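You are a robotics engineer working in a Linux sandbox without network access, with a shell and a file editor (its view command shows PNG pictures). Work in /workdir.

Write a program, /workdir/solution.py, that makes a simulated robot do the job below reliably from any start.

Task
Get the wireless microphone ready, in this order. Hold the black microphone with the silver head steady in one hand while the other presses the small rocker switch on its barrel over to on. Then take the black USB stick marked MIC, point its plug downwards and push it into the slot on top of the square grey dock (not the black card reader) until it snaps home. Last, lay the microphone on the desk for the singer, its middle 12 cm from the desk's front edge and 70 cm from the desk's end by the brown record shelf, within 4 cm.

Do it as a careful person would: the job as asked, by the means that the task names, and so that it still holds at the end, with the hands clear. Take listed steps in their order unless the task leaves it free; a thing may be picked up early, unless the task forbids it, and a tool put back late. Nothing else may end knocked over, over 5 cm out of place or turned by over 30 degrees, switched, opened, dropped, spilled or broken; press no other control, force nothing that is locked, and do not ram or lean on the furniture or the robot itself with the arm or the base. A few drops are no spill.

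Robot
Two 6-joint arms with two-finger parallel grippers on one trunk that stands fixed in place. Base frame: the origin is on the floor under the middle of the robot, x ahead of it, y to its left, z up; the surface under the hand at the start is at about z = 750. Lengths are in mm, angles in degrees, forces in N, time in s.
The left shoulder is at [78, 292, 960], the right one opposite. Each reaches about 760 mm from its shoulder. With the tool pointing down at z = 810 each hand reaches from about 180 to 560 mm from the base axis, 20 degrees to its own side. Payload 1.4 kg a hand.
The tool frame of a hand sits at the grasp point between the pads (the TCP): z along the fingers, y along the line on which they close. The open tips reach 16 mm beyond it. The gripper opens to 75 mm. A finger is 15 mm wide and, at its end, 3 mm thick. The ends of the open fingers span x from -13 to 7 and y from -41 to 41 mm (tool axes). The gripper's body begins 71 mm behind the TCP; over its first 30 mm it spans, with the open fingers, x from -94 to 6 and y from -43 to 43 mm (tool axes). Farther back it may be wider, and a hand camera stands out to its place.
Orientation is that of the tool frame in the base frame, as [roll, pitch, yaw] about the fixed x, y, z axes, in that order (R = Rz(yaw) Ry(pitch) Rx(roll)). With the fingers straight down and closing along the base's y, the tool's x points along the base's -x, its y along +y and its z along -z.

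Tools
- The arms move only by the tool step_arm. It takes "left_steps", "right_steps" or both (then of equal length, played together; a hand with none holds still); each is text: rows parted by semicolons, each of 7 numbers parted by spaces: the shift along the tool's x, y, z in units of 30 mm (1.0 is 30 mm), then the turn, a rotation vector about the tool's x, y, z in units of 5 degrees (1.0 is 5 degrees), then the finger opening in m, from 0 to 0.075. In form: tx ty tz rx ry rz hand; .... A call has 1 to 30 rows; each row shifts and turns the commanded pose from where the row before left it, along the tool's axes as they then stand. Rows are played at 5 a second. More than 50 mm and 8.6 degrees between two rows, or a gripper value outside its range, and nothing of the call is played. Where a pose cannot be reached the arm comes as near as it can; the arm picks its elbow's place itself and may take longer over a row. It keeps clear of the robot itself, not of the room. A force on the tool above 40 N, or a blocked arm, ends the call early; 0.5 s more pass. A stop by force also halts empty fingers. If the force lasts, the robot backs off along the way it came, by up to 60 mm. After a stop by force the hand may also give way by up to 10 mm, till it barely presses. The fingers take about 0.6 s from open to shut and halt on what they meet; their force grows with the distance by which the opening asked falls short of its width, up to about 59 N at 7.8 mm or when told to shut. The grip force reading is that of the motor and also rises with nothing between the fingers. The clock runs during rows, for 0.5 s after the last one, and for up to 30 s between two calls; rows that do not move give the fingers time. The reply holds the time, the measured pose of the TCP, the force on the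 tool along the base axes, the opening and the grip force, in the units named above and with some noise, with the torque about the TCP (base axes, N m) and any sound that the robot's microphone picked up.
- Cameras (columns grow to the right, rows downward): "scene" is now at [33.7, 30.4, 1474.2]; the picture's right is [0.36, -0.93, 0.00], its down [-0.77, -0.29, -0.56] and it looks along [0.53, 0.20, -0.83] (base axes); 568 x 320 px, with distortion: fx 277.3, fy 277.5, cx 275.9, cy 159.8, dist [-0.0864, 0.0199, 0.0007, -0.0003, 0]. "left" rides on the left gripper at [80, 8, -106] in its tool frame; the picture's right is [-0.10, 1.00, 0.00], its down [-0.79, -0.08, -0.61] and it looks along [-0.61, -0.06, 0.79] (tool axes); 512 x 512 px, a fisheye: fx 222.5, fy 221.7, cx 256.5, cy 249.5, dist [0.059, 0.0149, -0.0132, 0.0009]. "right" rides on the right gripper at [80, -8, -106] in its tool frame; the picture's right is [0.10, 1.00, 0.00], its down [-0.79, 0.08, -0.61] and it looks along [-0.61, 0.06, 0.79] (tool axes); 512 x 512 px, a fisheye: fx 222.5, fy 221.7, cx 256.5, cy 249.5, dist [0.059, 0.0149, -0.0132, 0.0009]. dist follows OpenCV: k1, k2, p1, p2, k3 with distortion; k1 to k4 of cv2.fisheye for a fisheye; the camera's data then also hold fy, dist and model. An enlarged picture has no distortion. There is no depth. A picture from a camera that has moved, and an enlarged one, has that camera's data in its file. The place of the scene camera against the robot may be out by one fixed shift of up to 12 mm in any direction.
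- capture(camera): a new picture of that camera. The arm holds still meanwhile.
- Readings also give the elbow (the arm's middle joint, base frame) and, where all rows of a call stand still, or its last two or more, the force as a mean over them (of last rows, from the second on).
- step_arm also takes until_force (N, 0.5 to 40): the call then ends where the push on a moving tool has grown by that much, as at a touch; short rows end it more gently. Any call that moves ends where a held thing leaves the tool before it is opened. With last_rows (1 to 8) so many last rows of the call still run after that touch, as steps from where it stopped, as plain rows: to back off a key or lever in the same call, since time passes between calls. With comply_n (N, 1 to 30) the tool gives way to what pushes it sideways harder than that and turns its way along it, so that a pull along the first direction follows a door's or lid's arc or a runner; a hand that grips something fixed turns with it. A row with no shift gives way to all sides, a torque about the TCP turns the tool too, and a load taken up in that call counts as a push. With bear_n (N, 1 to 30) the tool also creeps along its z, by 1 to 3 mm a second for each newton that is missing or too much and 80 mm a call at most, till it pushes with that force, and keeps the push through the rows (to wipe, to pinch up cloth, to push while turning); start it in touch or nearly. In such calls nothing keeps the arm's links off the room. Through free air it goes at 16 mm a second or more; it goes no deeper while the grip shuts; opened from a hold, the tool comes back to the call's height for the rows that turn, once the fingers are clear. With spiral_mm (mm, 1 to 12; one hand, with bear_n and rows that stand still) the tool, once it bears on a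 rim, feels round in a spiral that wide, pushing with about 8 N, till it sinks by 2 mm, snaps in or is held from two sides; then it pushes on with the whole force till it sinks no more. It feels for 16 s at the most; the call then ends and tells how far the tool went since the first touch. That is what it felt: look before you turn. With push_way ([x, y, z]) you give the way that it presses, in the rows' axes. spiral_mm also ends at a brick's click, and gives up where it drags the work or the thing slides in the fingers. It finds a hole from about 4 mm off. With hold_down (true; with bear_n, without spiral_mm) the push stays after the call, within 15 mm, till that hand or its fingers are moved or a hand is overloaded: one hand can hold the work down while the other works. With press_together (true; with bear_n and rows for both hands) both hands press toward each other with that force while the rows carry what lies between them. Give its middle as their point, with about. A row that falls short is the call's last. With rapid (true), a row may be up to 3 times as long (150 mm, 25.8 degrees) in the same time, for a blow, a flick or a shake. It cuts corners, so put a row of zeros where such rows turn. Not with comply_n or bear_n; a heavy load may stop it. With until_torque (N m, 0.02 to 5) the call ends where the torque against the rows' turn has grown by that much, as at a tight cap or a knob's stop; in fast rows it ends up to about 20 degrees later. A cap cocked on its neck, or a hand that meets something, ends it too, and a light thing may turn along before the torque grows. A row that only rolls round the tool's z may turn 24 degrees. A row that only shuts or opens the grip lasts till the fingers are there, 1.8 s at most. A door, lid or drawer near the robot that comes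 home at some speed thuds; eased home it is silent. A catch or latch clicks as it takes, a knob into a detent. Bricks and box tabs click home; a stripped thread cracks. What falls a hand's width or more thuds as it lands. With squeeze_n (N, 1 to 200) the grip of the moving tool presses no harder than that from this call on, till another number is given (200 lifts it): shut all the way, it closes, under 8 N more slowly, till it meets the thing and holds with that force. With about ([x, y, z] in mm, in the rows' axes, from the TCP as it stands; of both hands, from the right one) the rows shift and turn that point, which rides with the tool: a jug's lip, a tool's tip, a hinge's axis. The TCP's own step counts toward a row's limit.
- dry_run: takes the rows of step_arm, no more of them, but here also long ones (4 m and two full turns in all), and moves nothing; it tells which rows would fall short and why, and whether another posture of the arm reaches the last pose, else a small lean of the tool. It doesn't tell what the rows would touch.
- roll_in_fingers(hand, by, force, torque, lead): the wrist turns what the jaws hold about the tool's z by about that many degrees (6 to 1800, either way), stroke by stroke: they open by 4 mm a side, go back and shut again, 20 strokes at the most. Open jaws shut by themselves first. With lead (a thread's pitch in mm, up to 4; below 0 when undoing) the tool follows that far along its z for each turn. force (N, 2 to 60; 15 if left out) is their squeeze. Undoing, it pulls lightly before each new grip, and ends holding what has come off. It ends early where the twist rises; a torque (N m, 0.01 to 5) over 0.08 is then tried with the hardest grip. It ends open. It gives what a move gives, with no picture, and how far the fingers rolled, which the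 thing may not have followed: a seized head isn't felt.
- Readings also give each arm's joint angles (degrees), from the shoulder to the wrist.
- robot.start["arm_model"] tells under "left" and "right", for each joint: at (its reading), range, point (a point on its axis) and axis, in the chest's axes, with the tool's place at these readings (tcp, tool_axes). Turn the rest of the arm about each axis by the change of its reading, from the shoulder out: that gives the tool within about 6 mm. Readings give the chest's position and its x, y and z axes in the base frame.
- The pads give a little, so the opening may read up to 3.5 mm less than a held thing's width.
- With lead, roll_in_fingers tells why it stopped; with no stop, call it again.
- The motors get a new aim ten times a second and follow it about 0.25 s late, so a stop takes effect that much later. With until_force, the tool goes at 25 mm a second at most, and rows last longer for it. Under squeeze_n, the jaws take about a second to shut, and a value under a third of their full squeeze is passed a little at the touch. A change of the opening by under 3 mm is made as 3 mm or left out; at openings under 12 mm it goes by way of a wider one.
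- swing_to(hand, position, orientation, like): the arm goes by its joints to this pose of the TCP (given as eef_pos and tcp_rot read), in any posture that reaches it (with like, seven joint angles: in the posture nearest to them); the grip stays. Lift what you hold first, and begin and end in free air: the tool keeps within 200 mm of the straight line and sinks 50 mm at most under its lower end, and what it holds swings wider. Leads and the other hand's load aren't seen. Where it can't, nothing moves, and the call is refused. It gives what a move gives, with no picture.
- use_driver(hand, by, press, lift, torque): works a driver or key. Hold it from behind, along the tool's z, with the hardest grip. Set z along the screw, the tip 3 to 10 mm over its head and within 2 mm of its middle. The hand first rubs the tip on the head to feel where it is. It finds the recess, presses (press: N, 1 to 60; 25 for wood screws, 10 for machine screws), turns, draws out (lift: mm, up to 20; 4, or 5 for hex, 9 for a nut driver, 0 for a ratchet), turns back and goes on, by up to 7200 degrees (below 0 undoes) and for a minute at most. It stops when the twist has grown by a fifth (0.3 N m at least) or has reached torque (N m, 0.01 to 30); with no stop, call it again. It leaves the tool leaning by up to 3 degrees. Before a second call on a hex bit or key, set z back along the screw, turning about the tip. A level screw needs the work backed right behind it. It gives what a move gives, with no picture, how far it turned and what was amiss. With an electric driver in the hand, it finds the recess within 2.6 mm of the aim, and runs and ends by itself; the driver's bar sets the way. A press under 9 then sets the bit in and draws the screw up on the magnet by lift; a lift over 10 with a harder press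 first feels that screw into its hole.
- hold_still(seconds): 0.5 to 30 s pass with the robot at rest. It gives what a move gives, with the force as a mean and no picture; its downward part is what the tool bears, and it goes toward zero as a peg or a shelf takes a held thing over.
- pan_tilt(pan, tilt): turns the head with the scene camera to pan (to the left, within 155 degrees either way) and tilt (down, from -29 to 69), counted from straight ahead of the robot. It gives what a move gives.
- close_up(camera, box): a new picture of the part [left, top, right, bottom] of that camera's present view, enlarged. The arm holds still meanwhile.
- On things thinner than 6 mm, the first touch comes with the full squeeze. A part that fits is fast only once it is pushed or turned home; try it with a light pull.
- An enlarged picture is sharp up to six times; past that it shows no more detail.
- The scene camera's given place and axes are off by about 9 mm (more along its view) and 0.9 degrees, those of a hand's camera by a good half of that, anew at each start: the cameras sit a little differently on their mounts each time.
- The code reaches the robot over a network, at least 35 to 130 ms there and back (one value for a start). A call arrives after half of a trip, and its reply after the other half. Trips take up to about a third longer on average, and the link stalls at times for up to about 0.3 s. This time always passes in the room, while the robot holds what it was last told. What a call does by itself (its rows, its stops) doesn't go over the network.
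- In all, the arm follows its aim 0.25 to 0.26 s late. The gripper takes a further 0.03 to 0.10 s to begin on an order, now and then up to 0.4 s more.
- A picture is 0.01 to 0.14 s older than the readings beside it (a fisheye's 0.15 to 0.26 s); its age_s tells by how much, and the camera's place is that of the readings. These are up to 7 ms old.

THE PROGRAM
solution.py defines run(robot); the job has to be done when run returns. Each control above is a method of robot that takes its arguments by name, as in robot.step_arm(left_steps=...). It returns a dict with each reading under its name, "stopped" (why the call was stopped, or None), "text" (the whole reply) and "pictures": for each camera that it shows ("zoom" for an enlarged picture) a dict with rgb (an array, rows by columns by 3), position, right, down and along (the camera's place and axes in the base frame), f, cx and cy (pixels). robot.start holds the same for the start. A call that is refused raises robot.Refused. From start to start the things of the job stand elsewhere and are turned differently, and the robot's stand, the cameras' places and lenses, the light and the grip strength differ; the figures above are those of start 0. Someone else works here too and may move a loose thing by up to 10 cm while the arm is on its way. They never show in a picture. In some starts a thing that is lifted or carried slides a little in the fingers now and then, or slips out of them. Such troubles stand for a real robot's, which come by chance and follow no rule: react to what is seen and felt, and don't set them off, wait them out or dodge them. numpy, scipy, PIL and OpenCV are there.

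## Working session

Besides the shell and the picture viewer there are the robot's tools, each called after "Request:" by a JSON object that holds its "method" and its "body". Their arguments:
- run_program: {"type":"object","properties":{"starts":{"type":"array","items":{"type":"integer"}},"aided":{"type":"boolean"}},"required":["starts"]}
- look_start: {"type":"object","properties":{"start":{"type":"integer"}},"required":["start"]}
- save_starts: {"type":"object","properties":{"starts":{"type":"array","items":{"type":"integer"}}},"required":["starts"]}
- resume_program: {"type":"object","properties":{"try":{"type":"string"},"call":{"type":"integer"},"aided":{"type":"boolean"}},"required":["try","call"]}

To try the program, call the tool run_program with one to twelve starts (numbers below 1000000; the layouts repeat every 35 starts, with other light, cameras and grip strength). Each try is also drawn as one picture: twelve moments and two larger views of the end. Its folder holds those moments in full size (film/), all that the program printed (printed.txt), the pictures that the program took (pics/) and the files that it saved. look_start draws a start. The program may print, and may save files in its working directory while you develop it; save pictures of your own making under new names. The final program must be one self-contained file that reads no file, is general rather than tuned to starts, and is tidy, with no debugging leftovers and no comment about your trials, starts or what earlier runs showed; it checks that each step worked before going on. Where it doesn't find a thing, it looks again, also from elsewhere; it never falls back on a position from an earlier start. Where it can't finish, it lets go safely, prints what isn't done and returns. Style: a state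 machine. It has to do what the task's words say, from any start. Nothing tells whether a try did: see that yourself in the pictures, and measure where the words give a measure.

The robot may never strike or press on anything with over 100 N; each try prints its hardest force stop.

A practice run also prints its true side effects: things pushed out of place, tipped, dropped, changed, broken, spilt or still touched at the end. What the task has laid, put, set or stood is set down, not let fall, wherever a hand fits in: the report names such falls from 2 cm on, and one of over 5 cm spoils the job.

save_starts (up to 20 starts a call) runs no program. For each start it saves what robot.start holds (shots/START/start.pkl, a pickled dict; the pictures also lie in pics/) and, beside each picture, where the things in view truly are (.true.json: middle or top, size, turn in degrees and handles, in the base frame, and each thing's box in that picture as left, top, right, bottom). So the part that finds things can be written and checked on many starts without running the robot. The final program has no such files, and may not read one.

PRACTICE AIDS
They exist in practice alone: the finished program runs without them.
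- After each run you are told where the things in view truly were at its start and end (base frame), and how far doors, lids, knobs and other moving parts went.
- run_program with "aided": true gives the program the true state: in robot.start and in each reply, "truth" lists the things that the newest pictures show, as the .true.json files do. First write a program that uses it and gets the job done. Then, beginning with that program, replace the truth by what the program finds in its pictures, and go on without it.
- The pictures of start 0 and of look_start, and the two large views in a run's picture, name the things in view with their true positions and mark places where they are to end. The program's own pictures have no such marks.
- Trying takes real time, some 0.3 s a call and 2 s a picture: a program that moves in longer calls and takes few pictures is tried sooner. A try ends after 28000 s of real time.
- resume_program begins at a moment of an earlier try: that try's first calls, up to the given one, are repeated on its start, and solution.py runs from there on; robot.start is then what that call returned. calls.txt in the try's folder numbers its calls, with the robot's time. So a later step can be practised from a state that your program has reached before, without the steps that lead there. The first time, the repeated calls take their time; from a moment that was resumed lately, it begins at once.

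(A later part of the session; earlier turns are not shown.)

Request:
{"method": "run_program", "body": {"starts": [246,282,248,249,250,251,252,253,254,255,256,257]}}

```text
start 246: the program ran to its end; ended at 305 s after 183 calls; force stops 0; side effects: none; picture: runs/106_start246/film.png
truly, at the start (base frame, mm): wireless microphone middle [593.0, 101.0, 772.0], turned -135.0 degrees; usb dock middle [623.0, -89.0, 764.0], turned 133.0 degrees; desk front top [209.0, -350.0, 750.0], turned -135.0 degrees; microphone receiver middle [481.0, -14.0, 754.0], turned -135.0 degrees; pitch wheel middle [453.0, -403.0, 790.0], turned to -0.0 degrees (shut -40.0, open 40.0); volume slider middle [409.0, -447.0, 813.0], slid to 22.0 (shut 0.0, open 44.0); modulation wheel middle [432.0, -425.0, 790.0], turned to -0.0 degrees (shut 0.0, open 80.0)
truly, at the end (base frame, mm): wireless microphone middle [445.0, -73.0, 772.0], turned -102.0 degrees; microphone switch middle [439.0, -50.0, 788.0], turned to 10.0 degrees (shut -10.0, open 10.0); usb dock middle [620.0, -80.0, 764.0], turned 133.0 degrees; desk front top [209.0, -350.0, 750.0], turned -135.0 degrees; first octave a key middle [308.0, -566.0, 799.0], turned to -0.0 degrees (shut 0.0, open 3.0); first octave b key middle [289.0, -584.0, 799.0], turned to -0.0 degrees (shut 0.0, open 3.0); first octave g key middle [326.0, -547.0, 799.0], turned to -0.0 degrees (shut 0.0, open 3.0); second octave c key middle [277.0, -598.0, 799.0], turned to -0.0 degrees (shut 0.0, open 3.0); first octave f key middle [342.0, -528.0, 799.0], turned to -0.0 degrees (shut 0.0, open 3.0); second octave d key middle [260.0, -618.0, 799.0], turned to -0.0 degrees (shut 0.0, open 3.0); first octave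 e key middle [357.0, -515.0, 799.0], turned to -0.0 degrees (shut 0.0, open 3.0); first octave a sharp key middle [321.0, -599.0, 804.0], turned to -0.0 degrees (shut 0.0, open 3.0); first octave g sharp key middle [340.0, -579.0, 804.0], turned to -0.0 degrees (shut 0.0, open 3.0); first octave f sharp key middle [359.0, -559.0, 804.0], turned to -0.0 degrees (shut 0.0, open 3.0); second octave c sharp key middle [292.0, -629.0, 804.0], turned to -0.0 degrees (shut 0.0, open 3.0); second octave e key middle [241.0, -636.0, 799.0], turned to -0.0 degrees (shut 0.0, open 3.0)
truly, parts that move: pitch wheel turns from -40 (shut) to 40 (open) degrees: -0 at the start, -0 to -0 on the way, -0 at the end; volume slider slides from 0 (shut) to 44 (open) mm: 22 at the start, 22 to 22 on the way, 22 at the end; modulation wheel turns from 0 (shut) to 80 (open) degrees: -0 at the start, -0 to -0 on the way, -0 at the end; first octave a key turns from 0 (shut) to 3 (open) degrees: -0 at the start, -0 to -0 on the way, -0 at the end; first octave b key turns from 0 (shut) to 3 (open) degrees: -0 at the start, -0 to -0 on the way, -0 at the end; first octave g key turns from 0 (shut) to 3 (open) degrees: -0 at the start, -0 to -0 on the way, -0 at the end; second octave c key turns from 0 (shut) to 3 (open) degrees: -0 at the start, -0 to -0 on the way, -0 at the end; first octave f key turns from 0 (shut) to 3 (open) degrees: -0 at the start, -0 to -0 on the way, -0 at the end
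done: switch the microphone on
done: plug the MIC stick into the dock
done: lay the microphone at the singer's place

start 282: the program ran to its end; ended at 404 s after 241 calls; force stops 0; side effects: none; picture: runs/106_start282/film.png
truly, at the start (base frame, mm): wireless microphone middle [522.0, 30.0, 772.0], turned -135.0 degrees; usb dock middle [673.0, -339.0, 766.0], turned 60.0 degrees; microphone receiver middle [410.0, -85.0, 754.0], turned -135.0 degrees; pitch wheel middle [382.0, -474.0, 790.0], turned to -0.0 degrees (shut -40.0, open 40.0); usb stick middle [545.0, -310.0, 754.0], turned -65.0 degrees; modulation wheel middle [361.0, -495.0, 790.0], turned to -0.0 degrees (shut 0.0, open 80.0); volume slider middle [338.0, -518.0, 813.0], slid to 22.0 (shut 0.0, open 44.0); octave down button middle [425.0, -515.0, 807.0], slid to -0.0 (shut 0.0, open 2.0); first octave c key middle [322.0, -548.0, 799.0], turned to -0.0 degrees (shut 0.0, open 3.0); octave up button middle [405.0, -537.0, 807.0], slid to -0.0 (shut 0.0, open 2.0); usb stick middle [604.0, -322.0, 755.0], turned -56.0 degrees
truly, at the end (base frame, mm): wireless microphone middle [347.0, -170.0, 772.0], turned -136.0 degrees; microphone switch middle [342.0, -148.0, 787.0], turned to 10.0 degrees (shut -10.0, open 10.0); usb dock middle [678.0, -350.0, 766.0], turned 60.0 degrees; desk front top [138.0, -421.0, 750.0], turned -135.0 degrees; volume slider middle [338.0, -518.0, 813.0], slid to 22.0 (shut 0.0, open 44.0); first octave d key middle [305.0, -568.0, 799.0], turned to -0.0 degrees (shut 0.0, open 3.0); first octave e key middle [286.0, -586.0, 799.0], turned to -0.0 degrees (shut 0.0, open 3.0); first octave c key middle [322.0, -548.0,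 799.0], turned to -0.0 degrees (shut 0.0, open 3.0); first octave f key middle [272.0, -599.0, 799.0], turned to -0.0 degrees (shut 0.0, open 3.0); first octave g key middle [255.0, -618.0, 799.0], turned to -0.0 degrees (shut 0.0, open 3.0); first octave d sharp key middle [318.0, -600.0, 804.0], turned to -0.0 degrees (shut 0.0, open 3.0); first octave c sharp key middle [338.0, -579.0, 804.0], turned to -0.0 degrees (shut 0.0, open 3.0); first octave f sharp key middle [289.0, -630.0, 804.0], turned to -0.0 degrees (shut 0.0, open 3.0); first octave a key middle [237.0, -637.0, 799.0], turned to -0.0 degrees (shut 0.0, open 3.0); modulation wheel middle [361.0, -495.0, 790.0], turned to -0.0 degrees (shut 0.0, open 80.0); first octave g sharp key middle [270.0, -650.0, 804.0], turned to -0.0 degrees (shut 0.0, open 3.0)
truly, parts that move: pitch wheel turns from -40 (shut) to 40 (open) degrees: -0 at the start, -0 to -0 on the way, -0 at the end; modulation wheel turns from 0 (shut) to 80 (open) degrees: -0 at the start, -0 to -0 on the way, -0 at the end; volume slider slides from 0 (shut) to 44 (open) mm: 22 at the start, 22 to 22 on the way, 22 at the end; octave down button slides from 0 (shut) to 2 (open) mm: -0 at the start, -0 to -0 on the way, -0 at the end; first octave c key turns from 0 (shut) to 3 (open) degrees: -0 at the start, -0 to -0 on the way, -0 at the end; octave up button slides from 0 (shut) to 2 (open) mm: -0 at the start, -0 to -0 on the way, -0 at the end; first octave d key turns from 0 (shut) to 3 (open) degrees: -0 at the start, -0 to -0 on the way, -0 at the end; first octave e key turns from 0 (shut) to 3 (open) degrees: -0 at the start, -0 to -0 on the way, -0 at the end
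done: switch the microphone on
done: plug the MIC stick into the dock
done: lay the microphone at the singer's place

start 248: the program ran to its end; ended at 412 s after 255 calls; force stops 0; side effects: none; picture: runs/106_start248/film.png
truly, at the start (base frame, mm): wireless microphone middle [522.0, 101.0, 772.0], turned -135.0 degrees; microphone switch middle [516.0, 124.0, 787.0], turned to -10.0 degrees (shut -10.0, open 10.0); usb dock middle [522.0, -137.0, 764.0], turned -49.0 degrees; pitch wheel middle [382.0, -403.0, 790.0], turned to -0.0 degrees (shut -40.0, open 40.0); modulation wheel middle [361.0, -425.0, 790.0], turned to -0.0 degrees (shut 0.0, open 80.0); octave down button middle [425.0, -445.0, 807.0], slid to -0.0 (shut 0.0, open 2.0); volume slider middle [338.0, -447.0, 813.0], slid to 22.0 (shut 0.0, open 44.0); octave up button middle [405.0, -466.0, 807.0], slid to -0.0 (shut 0.0, open 2.0); usb stick middle [545.0, -240.0, 754.0], turned -65.0 degrees; midi keyboard power switch middle [382.0, -489.0, 808.0], turned to 10.0 degrees (shut -10.0, open 10.0); first octave c key middle [322.0, -477.0, 799.0], turned to -0.0 degrees (shut 0.0, open 3.0); usb stick middle [561.0, -351.0, 754.0], turned -73.0 degrees; usb stick middle [582.0, -306.0, 754.0], turned -35.0 degrees; usb stick middle [585.0, -259.0, 754.0], turned -57.0 degrees; first octave c sharp key middle [338.0, -508.0, 804.0], turned to -0.0 degrees (shut 0.0, open 3.0); first octave d key middle [305.0, -497.0, 799.0], turned to -0.0 degrees (shut 0.0, open 3.0)
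truly, at the end (base frame, mm): wireless microphone middle [377.0, -73.0, 772.0], turned -136.0 degrees; microphone switch middle [372.0, -50.0, 787.0], turned to 10.0 degrees (shut -10.0, open 10.0); usb dock middle [522.0, -141.0, 764.0], turned -48.0 degrees; first octave f key middle [272.0, -528.0, 799.0], turned to -0.0 degrees (shut 0.0, open 3.0); first octave g key middle [255.0, -547.0, 799.0], turned to -0.0 degrees (shut 0.0, open 3.0); first octave e key middle [286.0, -515.0, 799.0], turned to -0.0 degrees (shut 0.0, open 3.0); first octave a key middle [237.0, -566.0, 799.0], turned to -0.0 degrees (shut 0.0, open 3.0); first octave f sharp key middle [289.0, -559.0, 804.0], turned to -0.0 degrees (shut 0.0, open 3.0); first octave g sharp key middle [270.0, -579.0, 804.0], turned to -0.0 degrees (shut 0.0, open 3.0); first octave d key middle [305.0, -497.0, 799.0], turned to -0.0 degrees (shut 0.0, open 3.0); first octave d sharp key middle [318.0, -529.0, 804.0], turned to -0.0 degrees (shut 0.0, open 3.0); first octave b key middle [219.0, -584.0, 799.0], turned to -0.0 degrees (shut 0.0, open 3.0); first octave a sharp key middle [251.0, -599.0, 804.0], turned to -0.0 degrees (shut 0.0, open 3.0); volume slider middle [338.0, -447.0, 813.0], slid to 22.0 (shut 0.0, open 44.0); first octave c key middle [322.0, -477.0, 799.0], turned to -0.0 degrees (shut 0.0, open 3.0); first octave c sharp key middle [338.0, -508.0, 804.0], turned to -0.0 degrees (shut 0.0, open 3.0)
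truly, parts that move: microphone switch turns from -10 (shut) to 10 (open) degrees: -10 at the start, -10 to 10 on the way, 10 at the end; pitch wheel turns from -40 (shut) to 40 (open) degrees: -0 at the start, -0 to -0 on the way, -0 at the end; modulation wheel turns from 0 (shut) to 80 (open) degrees: -0 at the start, -0 to -0 on the way, -0 at the end; octave down button slides from 0 (shut) to 2 (open) mm: -0 at the start, -0 to -0 on the way, -0 at the end; volume slider slides from 0 (shut) to 44 (open) mm: 22 at the start, 22 to 22 on the way, 22 at the end; octave up button slides from 0 (shut) to 2 (open) mm: -0 at the start, -0 to -0 on the way, -0 at the end; midi keyboard power switch turns from -10 (shut) to 10 (open) degrees: 10 at the start, 10 to 10 on the way, 10 at the end; first octave c key turns from 0 (shut) to 3 (open) degrees: -0 at the start, -0 to -0 on the way, -0 at the end
done: switch the microphone on
done: plug the MIC stick into the dock
done: lay the microphone at the singer's place

start 249: the program ran to its end; ended at 665 s after 391 calls; force stops 0; side effects: none; picture: runs/106_start249/film.png
truly, at the start (base frame, mm): wireless microphone middle [557.0, 137.0, 772.0], turned -135.0 degrees; microphone switch middle [552.0, 159.0, 787.0], turned to -10.0 degrees (shut -10.0, open 10.0); usb dock middle [635.0, -47.0, 767.0], turned 106.0 degrees; desk front top [173.0, -315.0, 750.0], turned -135.0 degrees; pitch wheel middle [417.0, -368.0, 790.0], turned to -0.0 degrees (shut -40.0, open 40.0); modulation wheel middle [396.0, -389.0, 790.0], turned to -0.0 degrees (shut 0.0, open 80.0); volume slider middle [374.0, -412.0, 813.0], slid to 22.0 (shut 0.0, open 44.0); octave down button middle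 [461.0, -409.0, 807.0], slid to -0.0 (shut 0.0, open 2.0); octave up button middle [440.0, -431.0, 807.0], slid to -0.0 (shut 0.0, open 2.0); first octave c key middle [358.0, -442.0, 799.0], turned to -0.0 degrees (shut 0.0, open 3.0); midi keyboard power switch middle [418.0, -454.0, 808.0], turned to 10.0 degrees (shut -10.0, open 10.0); first octave d key middle [341.0, -462.0, 799.0], turned to -0.0 degrees (shut 0.0, open 3.0); first octave c sharp key middle [373.0, -473.0, 804.0], turned to -0.0 degrees (shut 0.0, open 3.0); first octave e key middle [322.0, -480.0, 799.0], turned to -0.0 degrees (shut 0.0, open 3.0); first octave d sharp key middle [353.0, -494.0, 804.0], turned to -0.0 degrees (shut 0.0, open 3.0); first octave f key middle [307.0, -493.0, 799.0], turned to -0.0 degrees (shut 0.0, open 3.0)
truly, at the end (base frame, mm): wireless microphone middle [399.0, -45.0, 772.0], turned 13.0 degrees; microphone switch middle [383.0, -27.0, 786.0], turned to 10.0 degrees (shut -10.0, open 10.0); usb dock middle [647.0, -52.0, 766.0], turned 98.0 degrees; desk front top [173.0, -315.0, 750.0], turned -135.0 degrees; first octave b key middle [254.0, -548.0, 799.0], turned to -0.0 degrees (shut 0.0, open 3.0); first octave a key middle [273.0, -531.0, 799.0], turned to -0.0 degrees (shut 0.0, open 3.0); second octave c key middle [242.0, -563.0, 799.0], turned to -0.0 degrees (shut 0.0, open 3.0); first octave g key middle [291.0, -512.0, 799.0], turned to -0.0 degrees (shut 0.0, open 3.0); first octave a sharp key middle [286.0, -564.0, 804.0], turned to -0.0 degrees (shut 0.0, open 3.0); second octave d key middle [224.0, -583.0, 799.0], turned to -0.0 degrees (shut 0.0, open 3.0); first octave g sharp key middle [305.0, -544.0, 804.0], turned to -0.0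 degrees (shut 0.0, open 3.0); second octave c sharp key middle [257.0, -594.0, 804.0], turned to -0.0 degrees (shut 0.0, open 3.0); first octave f key middle [307.0, -493.0, 799.0], turned to -0.0 degrees (shut 0.0, open 3.0); first octave f sharp key middle [324.0, -524.0, 804.0], turned to -0.0 degrees (shut 0.0, open 3.0); second octave e key middle [205.0, -601.0, 799.0], turned to -0.0 degrees (shut 0.0, open 3.0); second octave d sharp key middle [237.0, -615.0, 804.0], turned to -0.0 degrees (shut 0.0, open 3.0)
truly, parts that move: microphone switch turns from -10 (shut) to 10 (open) degrees: -10 at the start, -10 to 10 on the way, 10 at the end; pitch wheel turns from -40 (shut) to 40 (open) degrees: -0 at the start, -0 to -0 on the way, -0 at the end; modulation wheel turns from 0 (shut) to 80 (open) degrees: -0 at the start, -0 to -0 on the way, -0 at the end; volume slider slides from 0 (shut) to 44 (open) mm: 22 at the start, 22 to 22 on the way, 22 at the end; octave down button slides from 0 (shut) to 2 (open) mm: -0 at the start, -0 to -0 on the way, -0 at the end; octave up button slides from 0 (shut) to 2 (open) mm: -0 at the start, -0 to -0 on the way, -0 at the end; first octave c key turns from 0 (shut) to 3 (open) degrees: -0 at the start, -0 to -0 on the way, -0 at the end; midi keyboard power switch turns from -10 (shut) to 10 (open) degrees: 10 at the start, 10 to 10 on the way, 10 at the end
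offer_mic: a move fell short: stopped in row 12 (left hand): the held thing left the tool; the commanded pose is now the measured one
done: switch the microphone on
done: plug the MIC stick into the dock
done: lay the microphone at the singer's place

start 250: the program ran to its end; ended at 816 s after 514 calls; force stops 0; side effects: none; picture: runs/106_start250/film.png
truly, at the start (base frame, mm): wireless microphone middle [522.0, 101.0, 772.0], turned -135.0 degrees; usb dock middle [586.0, -74.0, 766.0], turned 178.0 degrees; microphone receiver middle [410.0, -14.0, 754.0], turned -135.0 degrees; pitch wheel middle [382.0, -403.0, 790.0], turned to -0.0 degrees (shut -40.0, open 40.0); modulation wheel middle [361.0, -425.0, 790.0], turned to -0.0 degrees (shut 0.0, open 80.0); volume slider middle [338.0, -447.0, 813.0], slid to 22.0 (shut 0.0, open 44.0); usb stick middle [545.0, -240.0, 754.0], turned -65.0 degrees; octave down button middle [425.0, -445.0, 807.0], slid to -0.0 (shut 0.0, open 2.0); first octave c key middle [322.0, -477.0, 799.0], turned to -0.0 degrees (shut 0.0, open 3.0); octave up button middle [405.0, -466.0, 807.0], slid to -0.0 (shut 0.0, open 2.0)
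truly, at the end (base frame, mm): wireless microphone middle [387.0, -62.0, 772.0], turned 55.0 degrees; microphone switch middle [363.0, -58.0, 758.0], turned to 10.0 degrees (shut -10.0, open 10.0); usb dock middle [606.0, -78.0, 766.0], turned 179.0 degrees; first octave f key middle [272.0, -528.0, 799.0], turned to -0.0 degrees (shut 0.0, open 3.0); first octave g key middle [255.0, -547.0, 799.0], turned to -0.0 degrees (shut 0.0, open 3.0); first octave e key middle [286.0, -515.0, 799.0], turned to -0.0 degrees (shut 0.0, open 3.0); first octave a key middle [237.0, -566.0, 799.0], turned to -0.0 degrees (shut 0.0, open 3.0); first octave f sharp key middle [289.0, -559.0, 804.0], turned to -0.0 degrees (shut 0.0, open 3.0); first octave g sharp key middle [270.0, -579.0, 804.0], turned to -0.0 degrees (shut 0.0, open 3.0); first octave d key middle [305.0, -497.0, 799.0], turned to -0.0 degrees (shut 0.0, open 3.0); first octave d sharp key middle [318.0, -529.0, 804.0], turned to -0.0 degrees (shut 0.0, open 3.0); first octave b key middle [219.0, -584.0, 799.0], turned to -0.0 degrees (shut 0.0, open 3.0); first octave a sharp key middle [251.0, -599.0, 804.0], turned to -0.0 degrees (shut 0.0, open 3.0); volume slider middle [338.0, -447.0, 813.0], slid to 22.0 (shut 0.0, open 44.0); first octave c key middle [322.0, -477.0, 799.0], turned to -0.0 degrees (shut 0.0, open 3.0); first octave c sharp key middle [338.0, -508.0, 804.0], turned to -0.0 degrees (shut 0.0, open 3.0)
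truly, parts that move: pitch wheel turns from -40 (shut) to 40 (open) degrees: -0 at the start, -0 to -0 on the way, -0 at the end; modulation wheel turns from 0 (shut) to 80 (open) degrees: -0 at the start, -0 to -0 on the way, -0 at the end; volume slider slides from 0 (shut) to 44 (open) mm: 22 at the start, 22 to 22 on the way, 22 at the end; octave down button slides from 0 (shut) to 2 (open) mm: -0 at the start, -0 to -0 on the way, -0 at the end; first octave c key turns from 0 (shut) to 3 (open) degrees: -0 at the start, -0 to -0 on the way, -0 at the end; octave up button slides from 0 (shut) to 2 (open) mm: -0 at the start, -0 to -0 on the way, -0 at the end; first octave f key turns from 0 (shut) to 3 (open) degrees: -0 at the start, -0 to -0 on the way, -0 at the end; first octave g key turns from 0 (shut) to 3 (open) degrees: -0 at the start, -0 to -0 on the way, -0 at the end
offer_mic: a move fell short: stopped in row 13 (left hand): the held thing left the tool; the commanded pose is now the measured one
done: switch the microphone on
done: plug the MIC stick into the dock
done: lay the microphone at the singer's place

start 251: the program ran to its end; ended at 334 s after 210 calls; force stops 0; side effects: none; picture: runs/106_start251/film.png
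truly, at the start (base frame, mm): wireless microphone middle [487.0, 137.0, 772.0], turned -135.0 degrees; microphone switch middle [481.0, 159.0, 787.0], turned to -10.0 degrees (shut -10.0, open 10.0); usb dock middle [523.0, -62.0, 764.0], turned -132.0 degrees; pitch wheel middle [347.0, -368.0, 790.0], turned to -0.0 degrees (shut -40.0, open 40.0); octave down button middle [390.0, -409.0, 807.0], slid to -0.0 (shut 0.0, open 2.0); modulation wheel middle [326.0, -389.0, 790.0], turned to -0.0 degrees (shut 0.0, open 80.0); octave up button middle [369.0, -431.0, 807.0], slid to -0.0 (shut 0.0, open 2.0); volume slider middle [303.0, -412.0, 813.0], slid to 22.0 (shut 0.0, open 44.0); midi keyboard power switch middle [347.0, -454.0, 808.0], turned to 10.0 degrees (shut -10.0, open 10.0); usb stick middle [526.0, -316.0, 754.0], turned -73.0 degrees; usb stick middle [510.0, -204.0, 754.0], turned -65.0 degrees; first octave c key middle [287.0, -442.0, 799.0], turned to -0.0 degrees (shut 0.0, open 3.0); usb stick middle [546.0, -270.0, 754.0], turned -35.0 degrees; usb stick middle [550.0, -224.0, 754.0], turned -57.0 degrees; first octave c sharp key middle [302.0, -473.0, 804.0], turned to -0.0 degrees (shut 0.0, open 3.0); first octave d key middle [270.0, -462.0, 799.0], turned to -0.0 degrees (shut 0.0, open 3.0)
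truly, at the end (base frame, mm): wireless microphone middle [343.0, -47.0, 772.0], turned -136.0 degrees; microphone switch middle [338.0, -24.0, 788.0], turned to 10.0 degrees (shut -10.0, open 10.0); usb dock middle [514.0, -62.0, 764.0], turned -133.0 degrees; first octave f sharp key middle [253.0, -524.0, 804.0], turned to -0.0 degrees (shut 0.0, open 3.0); first octave g sharp key middle [234.0, -544.0, 804.0], turned to -0.0 degrees (shut 0.0, open 3.0); first octave g key middle [220.0, -512.0, 799.0], turned to -0.0 degrees (shut 0.0, open 3.0); first octave f key middle [236.0, -493.0, 799.0], turned to -0.0 degrees (shut 0.0, open 3.0); first octave a key middle [202.0, -531.0, 799.0], turned to -0.0 degrees (shut 0.0, open 3.0); first octave a sharp key middle [215.0, -564.0, 804.0], turned to -0.0 degrees (shut 0.0, open 3.0); first octave e key middle [251.0, -480.0, 799.0], turned to -0.0 degrees (shut 0.0, open 3.0); first octave d sharp key middle [282.0, -494.0, 804.0], turned to -0.0 degrees (shut 0.0, open 3.0); first octave b key middle [183.0, -548.0, 799.0], turned to -0.0 degrees (shut 0.0, open 3.0); first octave d key middle [270.0, -462.0, 799.0], turned to -0.0 degrees (shut 0.0, open 3.0); first octave c sharp key middle [302.0, -473.0, 804.0], turned to -0.0 degrees (shut 0.0, open 3.0); second octave c key middle [171.0, -563.0, 799.0], turned to -0.0 degrees (shut 0.0, open 3.0); second octave c sharp key middle [186.0, -594.0, 804.0], turned to -0.0 degrees (shut 0.0, open 3.0)
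truly, parts that move: microphone switch turns from -10 (shut) to 10 (open) degrees: -10 at the start, -10 to 10 on the way, 10 at the end; pitch wheel turns from -40 (shut) to 40 (open) degrees: -0 at the start, -0 to -0 on the way, -0 at the end; octave down button slides from 0 (shut) to 2 (open) mm: -0 at the start, -0 to -0 on the way, -0 at the end; modulation wheel turns from 0 (shut) to 80 (open) degrees: -0 at the start, -0 to -0 on the way, -0 at the end; octave up button slides from 0 (shut) to 2 (open) mm: -0 at the start, -0 to -0 on the way, -0 at the end; volume slider slides from 0 (shut) to 44 (open) mm: 22 at the start, 22 to 22 on the way, 22 at the end; midi keyboard power switch turns from -10 (shut) to 10 (open) degrees: 10 at the start, 10 to 10 on the way, 10 at the end; first octave c key turns from 0 (shut) to 3 (open) degrees: -0 at the start, -0 to -0 on the way, -0 at the end
done: switch the microphone on
done: plug the MIC stick into the dock
done: lay the microphone at the singer's place

start 252: the program ran to its end; ended at 670 s after 398 calls; force stops 0; side effects: none; picture: runs/106_start252/film.png
truly, at the start (base frame, mm): wireless microphone middle [487.0, 66.0, 772.0], turned -135.0 degrees; usb dock middle [545.0, -115.0, 764.0], turned -157.0 degrees; microphone receiver middle [375.0, -49.0, 754.0], turned -135.0 degrees; usb stick middle [510.0, -275.0, 754.0], turned -65.0 degrees; pitch wheel middle [347.0, -438.0, 790.0], turned to -0.0 degrees (shut -40.0, open 40.0); modulation wheel middle [326.0, -460.0, 790.0], turned to -0.0 degrees (shut 0.0, open 80.0); volume slider middle [303.0, -482.0, 813.0], slid to 22.0 (shut 0.0, open 44.0); card reader middle [587.0, -21.0, 763.0], turned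 -135.0 degrees
truly, at the end (base frame, mm): wireless microphone middle [329.0, -116.0, 772.0], turned 8.0 degrees; microphone switch middle [315.0, -98.0, 787.0], turned to 10.0 degrees (shut -10.0, open 10.0); usb dock middle [543.0, -113.0, 764.0], turned -156.0 degrees; volume slider middle [303.0, -482.0, 813.0], slid to 22.0 (shut 0.0, open 44.0); first octave e key middle [251.0, -550.0, 799.0], turned to -0.0 degrees (shut 0.0, open 3.0); first octave d key middle [270.0, -532.0, 799.0], turned to -0.0 degrees (shut 0.0, open 3.0); first octave f key middle [236.0, -563.0, 799.0], turned to -0.0 degrees (shut 0.0, open 3.0); first octave c key middle [287.0, -513.0, 799.0], turned to -0.0 degrees (shut 0.0, open 3.0); first octave d sharp key middle [282.0, -564.0, 804.0], turned to -0.0 degrees (shut 0.0, open 3.0); first octave c sharp key middle [302.0, -544.0, 804.0], turned to -0.0 degrees (shut 0.0, open 3.0); first octave g key middle [220.0, -583.0, 799.0], turned to -0.0 degrees (shut 0.0, open 3.0); first octave f sharp key middle [253.0, -595.0, 804.0], turned to -0.0 degrees (shut 0.0, open 3.0); first octave g sharp key middle [234.0, -615.0, 804.0], turned to -0.0 degrees (shut 0.0, open 3.0); first octave a key middle [202.0, -601.0, 799.0], turned to -0.0 degrees (shut 0.0, open 3.0); midi keyboard power switch middle [347.0, -525.0, 808.0], turned to 10.0 degrees (shut -10.0, open 10.0); first octave a sharp key middle [215.0, -634.0, 804.0], turned to -0.0 degrees (shut 0.0, open 3.0)
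truly, parts that move: pitch wheel turns from -40 (shut) to 40 (open) degrees: -0 at the start, -0 to -0 on the way, -0 at the end; modulation wheel turns from 0 (shut) to 80 (open) degrees: -0 at the start, -0 to -0 on the way, -0 at the end; volume slider slides from 0 (shut) to 44 (open) mm: 22 at the start, 22 to 22 on the way, 22 at the end; first octave e key turns from 0 (shut) to 3 (open) degrees: -0 at the start, -0 to -0 on the way, -0 at the end; first octave d key turns from 0 (shut) to 3 (open) degrees: -0 at the start, -0 to -0 on the way, -0 at the end; first octave f key turns from 0 (shut) to 3 (open) degrees: -0 at the start, -0 to -0 on the way, -0 at the end; first octave c key turns from 0 (shut) to 3 (open) degrees: -0 at the start, -0 to -0 on the way, -0 at the end; first octave d sharp key turns from 0 (shut) to 3 (open) degrees: -0 at the start, -0 to -0 on the way, -0 at the end
offer_mic: a move fell short: stopped in row 9 (left hand): the held thing left the tool; the commanded pose is now the measured one
done: switch the microphone on
done: plug the MIC stick into the dock
done: lay the microphone at the singer's place

start 253: the program ran to its end; ended at 502 s after 334 calls; force stops 0; side effects: none; picture: runs/106_start253/film.png
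truly, at the start (base frame, mm): wireless microphone middle [557.0, 66.0, 772.0], turned -135.0 degrees; microphone switch middle [552.0, 89.0, 787.0], turned to -10.0 degrees (shut -10.0, open 10.0); usb dock middle [612.0, -121.0, 767.0], turned 176.0 degrees; pitch wheel middle [417.0, -438.0, 790.0], turned to -0.0 degrees (shut -40.0, open 40.0); modulation wheel middle [396.0, -460.0, 790.0], turned to -0.0 degrees (shut 0.0, open 80.0); volume slider middle [374.0, -482.0, 813.0], slid to 22.0 (shut 0.0, open 44.0); octave down button middle [461.0, -480.0, 807.0], slid to -0.0 (shut 0.0, open 2.0); octave up button middle [440.0, -502.0, 807.0], slid to -0.0 (shut 0.0, open 2.0); usb stick middle [580.0, -275.0, 754.0], turned -65.0 degrees; first octave c key middle [358.0, -513.0, 799.0], turned to -0.0 degrees (shut 0.0, open 3.0); midi keyboard power switch middle [418.0, -525.0, 808.0], turned to 10.0 degrees (shut -10.0, open 10.0); usb stick middle [597.0, -386.0, 754.0], turned -73.0 degrees; first octave d key middle [341.0, -532.0, 799.0], turned to -0.0 degrees (shut 0.0, open 3.0); first octave c sharp key middle [373.0, -544.0, 804.0], turned to -0.0 degrees (shut 0.0, open 3.0); usb stick middle [620.0, -295.0, 754.0], turned -57.0 degrees; usb stick middle [617.0, -341.0, 754.0], turned -35.0 degrees
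truly, at the end (base frame, mm): wireless microphone middle [400.0, -120.0, 772.0], turned -135.0 degrees; microphone switch middle [395.0, -98.0, 787.0], turned to 10.0 degrees (shut -10.0, open 10.0); usb dock middle [612.0, -122.0, 767.0], turned 168.0 degrees; desk front top [173.0, -385.0, 750.0], turned -135.0 degrees; first octave f key middle [307.0, -563.0, 799.0], turned to -0.0 degrees (shut 0.0, open 3.0); first octave g key middle [291.0, -583.0, 799.0], turned to -0.0 degrees (shut 0.0, open 3.0); first octave e key middle [322.0, -550.0, 799.0], turned to -0.0 degrees (shut 0.0, open 3.0); first octave a key middle [273.0, -601.0, 799.0], turned to -0.0 degrees (shut 0.0, open 3.0); first octave d key middle [341.0, -532.0, 799.0], turned to -0.0 degrees (shut 0.0, open 3.0); first octave b key middle [254.0, -619.0, 799.0], turned to -0.0 degrees (shut 0.0, open 3.0); volume slider middle [374.0, -482.0, 813.0], slid to 22.0 (shut 0.0, open 44.0); first octave f sharp key middle [324.0, -595.0, 804.0], turned to -0.0 degrees (shut 0.0, open 3.0); first octave c key middle [358.0, -513.0, 799.0], turned to -0.0 degrees (shut 0.0, open 3.0); first octave g sharp key middle [305.0, -615.0, 804.0], turned to -0.0 degrees (shut 0.0, open 3.0); first octave d sharp key middle [353.0, -564.0, 804.0], turned to -0.0 degrees (shut 0.0, open 3.0); second octave c key middle [242.0, -634.0, 799.0], turned to -0.0 degrees (shut 0.0, open 3.0)
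truly, parts that move: microphone switch turns from -10 (shut) to 10 (open) degrees: -10 at the start, -10 to 10 on the way, 10 at the end; pitch wheel turns from -40 (shut) to 40 (open) degrees: -0 at the start, -0 to -0 on the way, -0 at the end; modulation wheel turns from 0 (shut) to 80 (open) degrees: -0 at the start, -0 to -0 on the way, -0 at the end; volume slider slides from 0 (shut) to 44 (open) mm: 22 at the start, 22 to 22 on the way, 22 at the end; octave down button slides from 0 (shut) to 2 (open) mm: -0 at the start, -0 to -0 on the way, -0 at the end; octave up button slides from 0 (shut) to 2 (open) mm: -0 at the start, -0 to -0 on the way, -0 at the end; first octave c key turns from 0 (shut) to 3 (open) degrees: -0 at the start, -0 to -0 on the way, -0 at the end; midi keyboard power switch turns from -10 (shut) to 10 (open) degrees: 10 at the start, 10 to 10 on the way, 10 at the end
offer_mic: a move fell short: stopped in row 14 (left hand): the held thing left the tool; the commanded pose is now the measured one
done: switch the microphone on
done: plug the MIC stick into the dock
done: lay the microphone at the singer's place

start 254: the program ran to its end; ended at 408 s after 253 calls; force stops 0; side effects: none; picture: runs/106_start254/film.png
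truly, at the start (base frame, mm): wireless microphone middle [487.0, 66.0, 772.0], turned -135.0 degrees; usb dock middle [551.0, -107.0, 767.0], turned 165.0 degrees; microphone receiver middle [375.0, -49.0, 754.0], turned -135.0 degrees; pitch wheel middle [347.0, -438.0, 790.0], turned to -0.0 degrees (shut -40.0, open 40.0); usb stick middle [510.0, -275.0, 754.0], turned -65.0 degrees; modulation wheel middle [326.0, -460.0, 790.0], turned to -0.0 degrees (shut 0.0, open 80.0); volume slider middle [303.0, -482.0, 813.0], slid to 22.0 (shut 0.0, open 44.0)
truly, at the end (base frame, mm): wireless microphone middle [327.0, -117.0, 772.0], turned -130.0 degrees; microphone switch middle [319.0, -96.0, 787.0], turned to 10.0 degrees (shut -10.0, open 10.0); usb dock middle [549.0, -113.0, 766.0], turned 161.0 degrees; volume slider middle [303.0, -482.0, 813.0], slid to 22.0 (shut 0.0, open 44.0); first octave e key middle [251.0, -550.0, 799.0], turned to -0.0 degrees (shut 0.0, open 3.0); first octave d key middle [270.0, -532.0, 799.0], turned to -0.0 degrees (shut 0.0, open 3.0); first octave f key middle [236.0, -563.0, 799.0], turned to -0.0 degrees (shut 0.0, open 3.0); first octave c key middle [287.0, -513.0, 799.0], turned to -0.0 degrees (shut 0.0, open 3.0); first octave d sharp key middle [282.0, -564.0, 804.0], turned to -0.0 degrees (shut 0.0, open 3.0); first octave c sharp key middle [302.0, -544.0, 804.0], turned to -0.0 degrees (shut 0.0, open 3.0); first octave g key middle [220.0, -583.0, 799.0], turned to -0.0 degrees (shut 0.0, open 3.0); first octave f sharp key middle [253.0, -595.0, 804.0], turned to -0.0 degrees (shut 0.0, open 3.0); first octave g sharp key middle [234.0, -615.0, 804.0], turned to -0.0 degrees (shut 0.0, open 3.0);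 first octave a key middle [202.0, -601.0, 799.0], turned to -0.0 degrees (shut 0.0, open 3.0); midi keyboard power switch middle [347.0, -525.0, 808.0], turned to 10.0 degrees (shut -10.0, open 10.0); first octave a sharp key middle [215.0, -634.0, 804.0], turned to -0.0 degrees (shut 0.0, open 3.0)
truly, parts that move: pitch wheel turns from -40 (shut) to 40 (open) degrees: -0 at the start, -0 to -0 on the way, -0 at the end; modulation wheel turns from 0 (shut) to 80 (open) degrees: -0 at the start, -0 to -0 on the way, -0 at the end; volume slider slides from 0 (shut) to 44 (open) mm: 22 at the start, 22 to 22 on the way, 22 at the end; first octave e key turns from 0 (shut) to 3 (open) degrees: -0 at the start, -0 to -0 on the way, -0 at the end; first octave d key turns from 0 (shut) to 3 (open) degrees: -0 at the start, -0 to -0 on the way, -0 at the end; first octave f key turns from 0 (shut) to 3 (open) degrees: -0 at the start, -0 to -0 on the way, -0 at the end; first octave c key turns from 0 (shut) to 3 (open) degrees: -0 at the start, -0 to -0 on the way, -0 at the end; first octave d sharp key turns from 0 (shut) to 3 (open) degrees: -0 at the start, -0 to -0 on the way, -0 at the end
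done: switch the microphone on
done: plug the MIC stick into the dock
done: lay the microphone at the singer's place

start 255: the program ran to its end; ended at 371 s after 230 calls; force stops 0; side effects: none; picture: runs/106_start255/film.png
truly, at the start (base frame, mm): wireless microphone middle [522.0, 101.0, 772.0], turned -135.0 degrees; microphone switch middle [516.0, 124.0, 787.0], turned to -10.0 degrees (shut -10.0, open 10.0); usb dock middle [549.0, -119.0, 764.0], turned -49.0 degrees; pitch wheel middle [382.0, -403.0, 790.0], turned to -0.0 degrees (shut -40.0, open 40.0); modulation wheel middle [361.0, -425.0, 790.0], turned to -0.0 degrees (shut 0.0, open 80.0); octave down button middle [425.0, -445.0, 807.0], slid to -0.0 (shut 0.0, open 2.0); volume slider middle [338.0, -447.0, 813.0], slid to 22.0 (shut 0.0, open 44.0); octave up button middle [405.0, -466.0, 807.0], slid to -0.0 (shut 0.0, open 2.0); usb stick middle [545.0, -240.0, 754.0], turned -65.0 degrees; midi keyboard power switch middle [382.0, -489.0, 808.0], turned to 10.0 degrees (shut -10.0, open 10.0); first octave c key middle [322.0, -477.0, 799.0], turned to -0.0 degrees (shut 0.0, open 3.0); usb stick middle [561.0, -351.0, 754.0], turned -73.0 degrees; usb stick middle [582.0, -306.0, 754.0], turned -35.0 degrees; usb stick middle [585.0, -259.0, 754.0], turned -57.0 degrees; first octave c sharp key middle [338.0, -508.0, 804.0], turned to -0.0 degrees (shut 0.0, open 3.0); first octave d key middle [305.0, -497.0, 799.0], turned to -0.0 degrees (shut 0.0, open 3.0)
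truly, at the end (base frame, mm): wireless microphone middle [368.0, -79.0, 772.0], turned -134.0 degrees; microphone switch middle [362.0, -57.0, 787.0], turned to 10.0 degrees (shut -10.0, open 10.0); usb dock middle [547.0, -116.0, 764.0], turned -50.0 degrees; first octave g key middle [255.0, -547.0, 799.0], turned to -0.0 degrees (shut 0.0, open 3.0); first octave f key middle [272.0, -528.0, 799.0], turned to -0.0 degrees (shut 0.0, open 3.0); first octave a key middle [237.0, -566.0, 799.0], turned to -0.0 degrees (shut 0.0, open 3.0); first octave g sharp key middle [270.0, -579.0, 804.0], turned to -0.0 degrees (shut 0.0, open 3.0); first octave e key middle [286.0, -515.0, 799.0], turned to -0.0 degrees (shut 0.0, open 3.0); first octave f sharp key middle [289.0, -559.0, 804.0], turned to -0.0 degrees (shut 0.0, open 3.0); first octave b key middle [219.0, -584.0, 799.0], turned to -0.0 degrees (shut 0.0, open 3.0); first octave a sharp key middle [251.0, -599.0, 804.0], turned to -0.0 degrees (shut 0.0, open 3.0); first octave d sharp key middle [318.0, -529.0, 804.0], turned to -0.0 degrees (shut 0.0, open 3.0); second octave c key middle [206.0, -598.0, 799.0], turned to -0.0 degrees (shut 0.0, open 3.0); first octave d key middle [305.0, -497.0, 799.0], turned to -0.0 degrees (shut 0.0, open 3.0); second octave c sharp key middle [222.0, -629.0, 804.0], turned to -0.0 degrees (shut 0.0, open 3.0); first octave c sharp key middle [338.0, -508.0, 804.0], turned to -0.0 degrees (shut 0.0, open 3.0)
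truly, parts that move: microphone switch turns from -10 (shut) to 10 (open) degrees: -10 at the start, -10 to 10 on the way, 10 at the end; pitch wheel turns from -40 (shut) to 40 (open) degrees: -0 at the start, -0 to -0 on the way, -0 at the end; modulation wheel turns from 0 (shut) to 80 (open) degrees: -0 at the start, -0 to -0 on the way, -0 at the end; octave down button slides from 0 (shut) to 2 (open) mm: -0 at the start, -0 to -0 on the way, -0 at the end; volume slider slides from 0 (shut) to 44 (open) mm: 22 at the start, 22 to 22 on the way, 22 at the end; octave up button slides from 0 (shut) to 2 (open) mm: -0 at the start, -0 to -0 on the way, -0 at the end; midi keyboard power switch turns from -10 (shut) to 10 (open) degrees: 10 at the start, 10 to 10 on the way, 10 at the end; first octave c key turns from 0 (shut) to 3 (open) degrees: -0 at the start, -0 to -0 on the way, -0 at the end
done: switch the microphone on
done: plug the MIC stick into the dock
done: lay the microphone at the singer's place

start 256: the program ran to its end; ended at 546 s after 373 calls; force stops 0; side effects: none; picture: runs/106_start256/film.png
truly, at the start (base frame, mm): wireless microphone middle [487.0, 137.0, 772.0], turned -135.0 degrees; microphone switch middle [481.0, 159.0, 787.0], turned to -10.0 degrees (shut -10.0, open 10.0); usb dock middle [522.0, -14.0, 780.0], turned -130.0 degrees; pitch wheel middle [347.0, -368.0, 790.0], turned to -0.0 degrees (shut -40.0, open 40.0); octave down button middle [390.0, -409.0, 807.0], slid to -0.0 (shut 0.0, open 2.0); modulation wheel middle [326.0, -389.0, 790.0], turned to -0.0 degrees (shut 0.0, open 80.0); octave up button middle [369.0, -431.0, 807.0], slid to -0.0 (shut 0.0, open 2.0);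 volume slider middle [303.0, -412.0, 813.0], slid to 22.0 (shut 0.0, open 44.0); midi keyboard power switch middle [347.0, -454.0, 808.0], turned to 10.0 degrees (shut -10.0, open 10.0); usb stick middle [526.0, -316.0, 754.0], turned -73.0 degrees; usb stick middle [510.0, -204.0, 754.0], turned -65.0 degrees; usb stick middle [546.0, -270.0, 754.0], turned -35.0 degrees; first octave c key middle [287.0, -442.0, 799.0], turned to -0.0 degrees (shut 0.0, open 3.0); usb stick middle [550.0, -224.0, 754.0], turned -57.0 degrees; first octave c sharp key middle [302.0, -473.0, 804.0], turned to -0.0 degrees (shut 0.0, open 3.0); first octave d key middle [270.0, -462.0, 799.0], turned to -0.0 degrees (shut 0.0, open 3.0)
truly, at the end (base frame, mm): wireless microphone middle [335.0, -50.0, 772.0], turned -137.0 degrees; microphone switch middle [330.0, -28.0, 787.0], turned to 10.0 degrees (shut -10.0, open 10.0); usb dock middle [499.0, -21.0, 764.0], turned -125.0 degrees; first octave f sharp key middle [253.0, -524.0, 804.0], turned to -0.0 degrees (shut 0.0, open 3.0); first octave f key middle [236.0, -493.0, 799.0], turned to -0.0 degrees (shut 0.0, open 3.0); first octave g sharp key middle [234.0, -544.0, 804.0], turned to -0.0 degrees (shut 0.0, open 3.0); first octave g key middle [220.0, -512.0, 799.0], turned to -0.0 degrees (shut 0.0, open 3.0); first octave d sharp key middle [282.0, -494.0, 804.0], turned to -0.0 degrees (shut 0.0, open 3.0); first octave e key middle [251.0, -480.0, 799.0], turned to -0.0 degrees (shut 0.0, open 3.0); first octave a key middle [202.0, -531.0, 799.0], turned to -0.0 degrees (shut 0.0, open 3.0); first octave a sharp key middle [215.0, -564.0, 804.0], turned to -0.0 degrees (shut 0.0, open 3.0); first octave d key middle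 [270.0, -462.0, 799.0], turned to -0.0 degrees (shut 0.0, open 3.0); first octave c sharp key middle [302.0, -473.0, 804.0], turned to -0.0 degrees (shut 0.0, open 3.0); first octave b key middle [183.0, -548.0, 799.0], turned to -0.0 degrees (shut 0.0, open 3.0); first octave c key middle [287.0, -442.0, 799.0], turned to -0.0 degrees (shut 0.0, open 3.0); volume slider middle [303.0, -412.0, 813.0], slid to 22.0 (shut 0.0, open 44.0)
truly, parts that move: microphone switch turns from -10 (shut) to 10 (open) degrees: -10 at the start, -10 to 10 on the way, 10 at the end; pitch wheel turns from -40 (shut) to 40 (open) degrees: -0 at the start, -0 to -0 on the way, -0 at the end; octave down button slides from 0 (shut) to 2 (open) mm: -0 at the start, -0 to -0 on the way, -0 at the end; modulation wheel turns from 0 (shut) to 80 (open) degrees: -0 at the start, -0 to -0 on the way, -0 at the end; octave up button slides from 0 (shut) to 2 (open) mm: -0 at the start, -0 to -0 on the way, -0 at the end; volume slider slides from 0 (shut) to 44 (open) mm: 22 at the start, 22 to 22 on the way, 22 at the end; midi keyboard power switch turns from -10 (shut) to 10 (open) degrees: 10 at the start, 10 to 10 on the way, 10 at the end; first octave c key turns from 0 (shut) to 3 (open) degrees: -0 at the start, -0 to -0 on the way, -0 at the end
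done: switch the microphone on
done: plug the MIC stick into the dock
done: lay the microphone at the singer's place

start 257: the program ran to its end; ended at 616 s after 379 calls; force stops 0; side effects: none; picture: runs/106_start257/film.png
truly, at the start (base frame, mm): wireless microphone middle [487.0, 137.0, 772.0], turned -135.0 degrees; microphone switch middle [481.0, 159.0, 787.0], turned to -10.0 degrees (shut -10.0, open 10.0); usb dock middle [545.0, -43.0, 764.0], turned -39.0 degrees; pitch wheel middle [347.0, -368.0, 790.0], turned to -0.0 degrees (shut -40.0, open 40.0); octave down button middle [390.0, -409.0, 807.0], slid to -0.0 (shut 0.0, open 2.0); modulation wheel middle [326.0, -389.0, 790.0], turned to -0.0 degrees (shut 0.0, open 80.0); octave up button middle [369.0, -431.0, 807.0], slid to -0.0 (shut 0.0, open 2.0); volume slider middle [303.0, -412.0, 813.0], slid to 22.0 (shut 0.0, open 44.0); midi keyboard power switch middle [347.0, -454.0, 808.0], turned to 10.0 degrees (shut -10.0, open 10.0); usb stick middle [526.0, -316.0, 754.0], turned -73.0 degrees; usb stick middle [510.0, -204.0, 754.0], turned -65.0 degrees; first octave c key middle [287.0, -442.0, 799.0], turned to -0.0 degrees (shut 0.0, open 3.0); usb stick middle [546.0, -270.0, 754.0], turned -35.0 degrees; first octave c sharp key middle [302.0, -473.0, 804.0], turned to -0.0 degrees (shut 0.0, open 3.0); usb stick middle [550.0, -224.0, 754.0], turned -57.0 degrees; first octave d key middle [270.0, -462.0, 799.0], turned to -0.0 degrees (shut 0.0, open 3.0)
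truly, at the end (base frame, mm): wireless microphone middle [324.0, -57.0, 772.0], turned -3.0 degrees; microphone switch middle [313.0, -36.0, 787.0], turned to 10.0 degrees (shut -10.0, open 10.0); usb dock middle [551.0, -44.0, 764.0], turned -37.0 degrees; first octave f sharp key middle [253.0, -524.0, 804.0], turned to -0.0 degrees (shut 0.0, open 3.0); first octave g sharp key middle [234.0, -544.0, 804.0], turned to -0.0 degrees (shut 0.0, open 3.0); first octave g key middle [220.0, -512.0, 799.0], turned to -0.0 degrees (shut 0.0, open 3.0); first octave f key middle [236.0, -493.0, 799.0], turned to -0.0 degrees (shut 0.0, open 3.0); first octave a sharp key middle [215.0, -564.0, 804.0], turned to -0.0 degrees (shut 0.0, open 3.0); first octave d sharp key middle [282.0, -494.0, 804.0], turned to -0.0 degrees (shut 0.0, open 3.0); first octave a key middle [202.0, -531.0, 799.0], turned to -0.0 degrees (shut 0.0, open 3.0); first octave e key middle [251.0, -480.0, 799.0], turned to -0.0 degrees (shut 0.0, open 3.0); first octave b key middle [183.0, -548.0, 799.0], turned to -0.0 degrees (shut 0.0, open 3.0); first octave d key middle [270.0, -462.0, 799.0], turned to -0.0 degrees (shut 0.0, open 3.0); first octave c sharp key middle [302.0, -473.0, 804.0], turned to -0.0 degrees (shut 0.0, open 3.0); second octave c key middle [171.0, -563.0, 799.0], turned to -0.0 degrees (shut 0.0, open 3.0); second octave c sharp key middle [186.0, -594.0, 804.0], turned to -0.0 degrees (shut 0.0, open 3.0)
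truly, parts that move: microphone switch turns from -10 (shut) to 10 (open) degrees: -10 at the start, -10 to 10 on the way, 10 at the end; pitch wheel turns from -40 (shut) to 40 (open) degrees: -0 at the start, -0 to -0 on the way, -0 at the end; octave down button slides from 0 (shut) to 2 (open) mm: -0 at the start, -0 to -0 on the way, -0 at the end; modulation wheel turns from 0 (shut) to 80 (open) degrees: -0 at the start, -0 to -0 on the way, -0 at the end; octave up button slides from 0 (shut) to 2 (open) mm: -0 at the start, -0 to -0 on the way, -0 at the end; volume slider slides from 0 (shut) to 44 (open) mm: 22 at the start, 22 to 22 on the way, 22 at the end; midi keyboard power switch turns from -10 (shut) to 10 (open) degrees: 10 at the start, 10 to 10 on the way, 10 at the end; first octave c key turns from 0 (shut) to 3 (open) degrees: -0 at the start, -0 to -0 on the way, -0 at the end
offer_mic: a move fell short: stopped in row 7 (left hand): the held thing left the tool; the commanded pose is now the measured one
done: switch the microphone on
done: plug the MIC stick into the dock
done: lay the microphone at the singer's place
```

```bash
cd /workdir && python3 dev/ends.py 106 && python3 - <<'E'
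import numpy as np
d={246:((593,101),(445,-73)),282:((522,30),(347,-170)),248:((522,101),(377,-73)),249:((557,137),(399,-45)),250:((522,101),(387,-62)),251:((487,137),(343,-47)),252:((487,66),(329,-116)),253:((557,66),(400,-120)),254:((487,66),(327,-117)),255:((522,101),(368,-79)),256:((487,137),(335,-50)),257:((487,137),(324,-57))}
for k,(a,b) in d.items(): print(k, np.array(b)-np.array(a)-(-157.5,-182.5), round(np.hypot(*(np.array(b)-np.array(a)-(-157.5,-182.5)))))
E
```

```text
246 [9.5 8.5] 13
282 [-17.5 -17.5] 25
248 [12.5  8.5] 15
249 [-0.5  0.5] 1
250 [22.5 19.5] 30
251 [13.5 -1.5] 14
252 [-0.5  0.5] 1
253 [ 0.5 -3.5] 4
254 [-2.5 -0.5] 3
255 [3.5 2.5] 4
256 [ 5.5 -4.5] 7
257 [ -5.5 -11.5] 13
```

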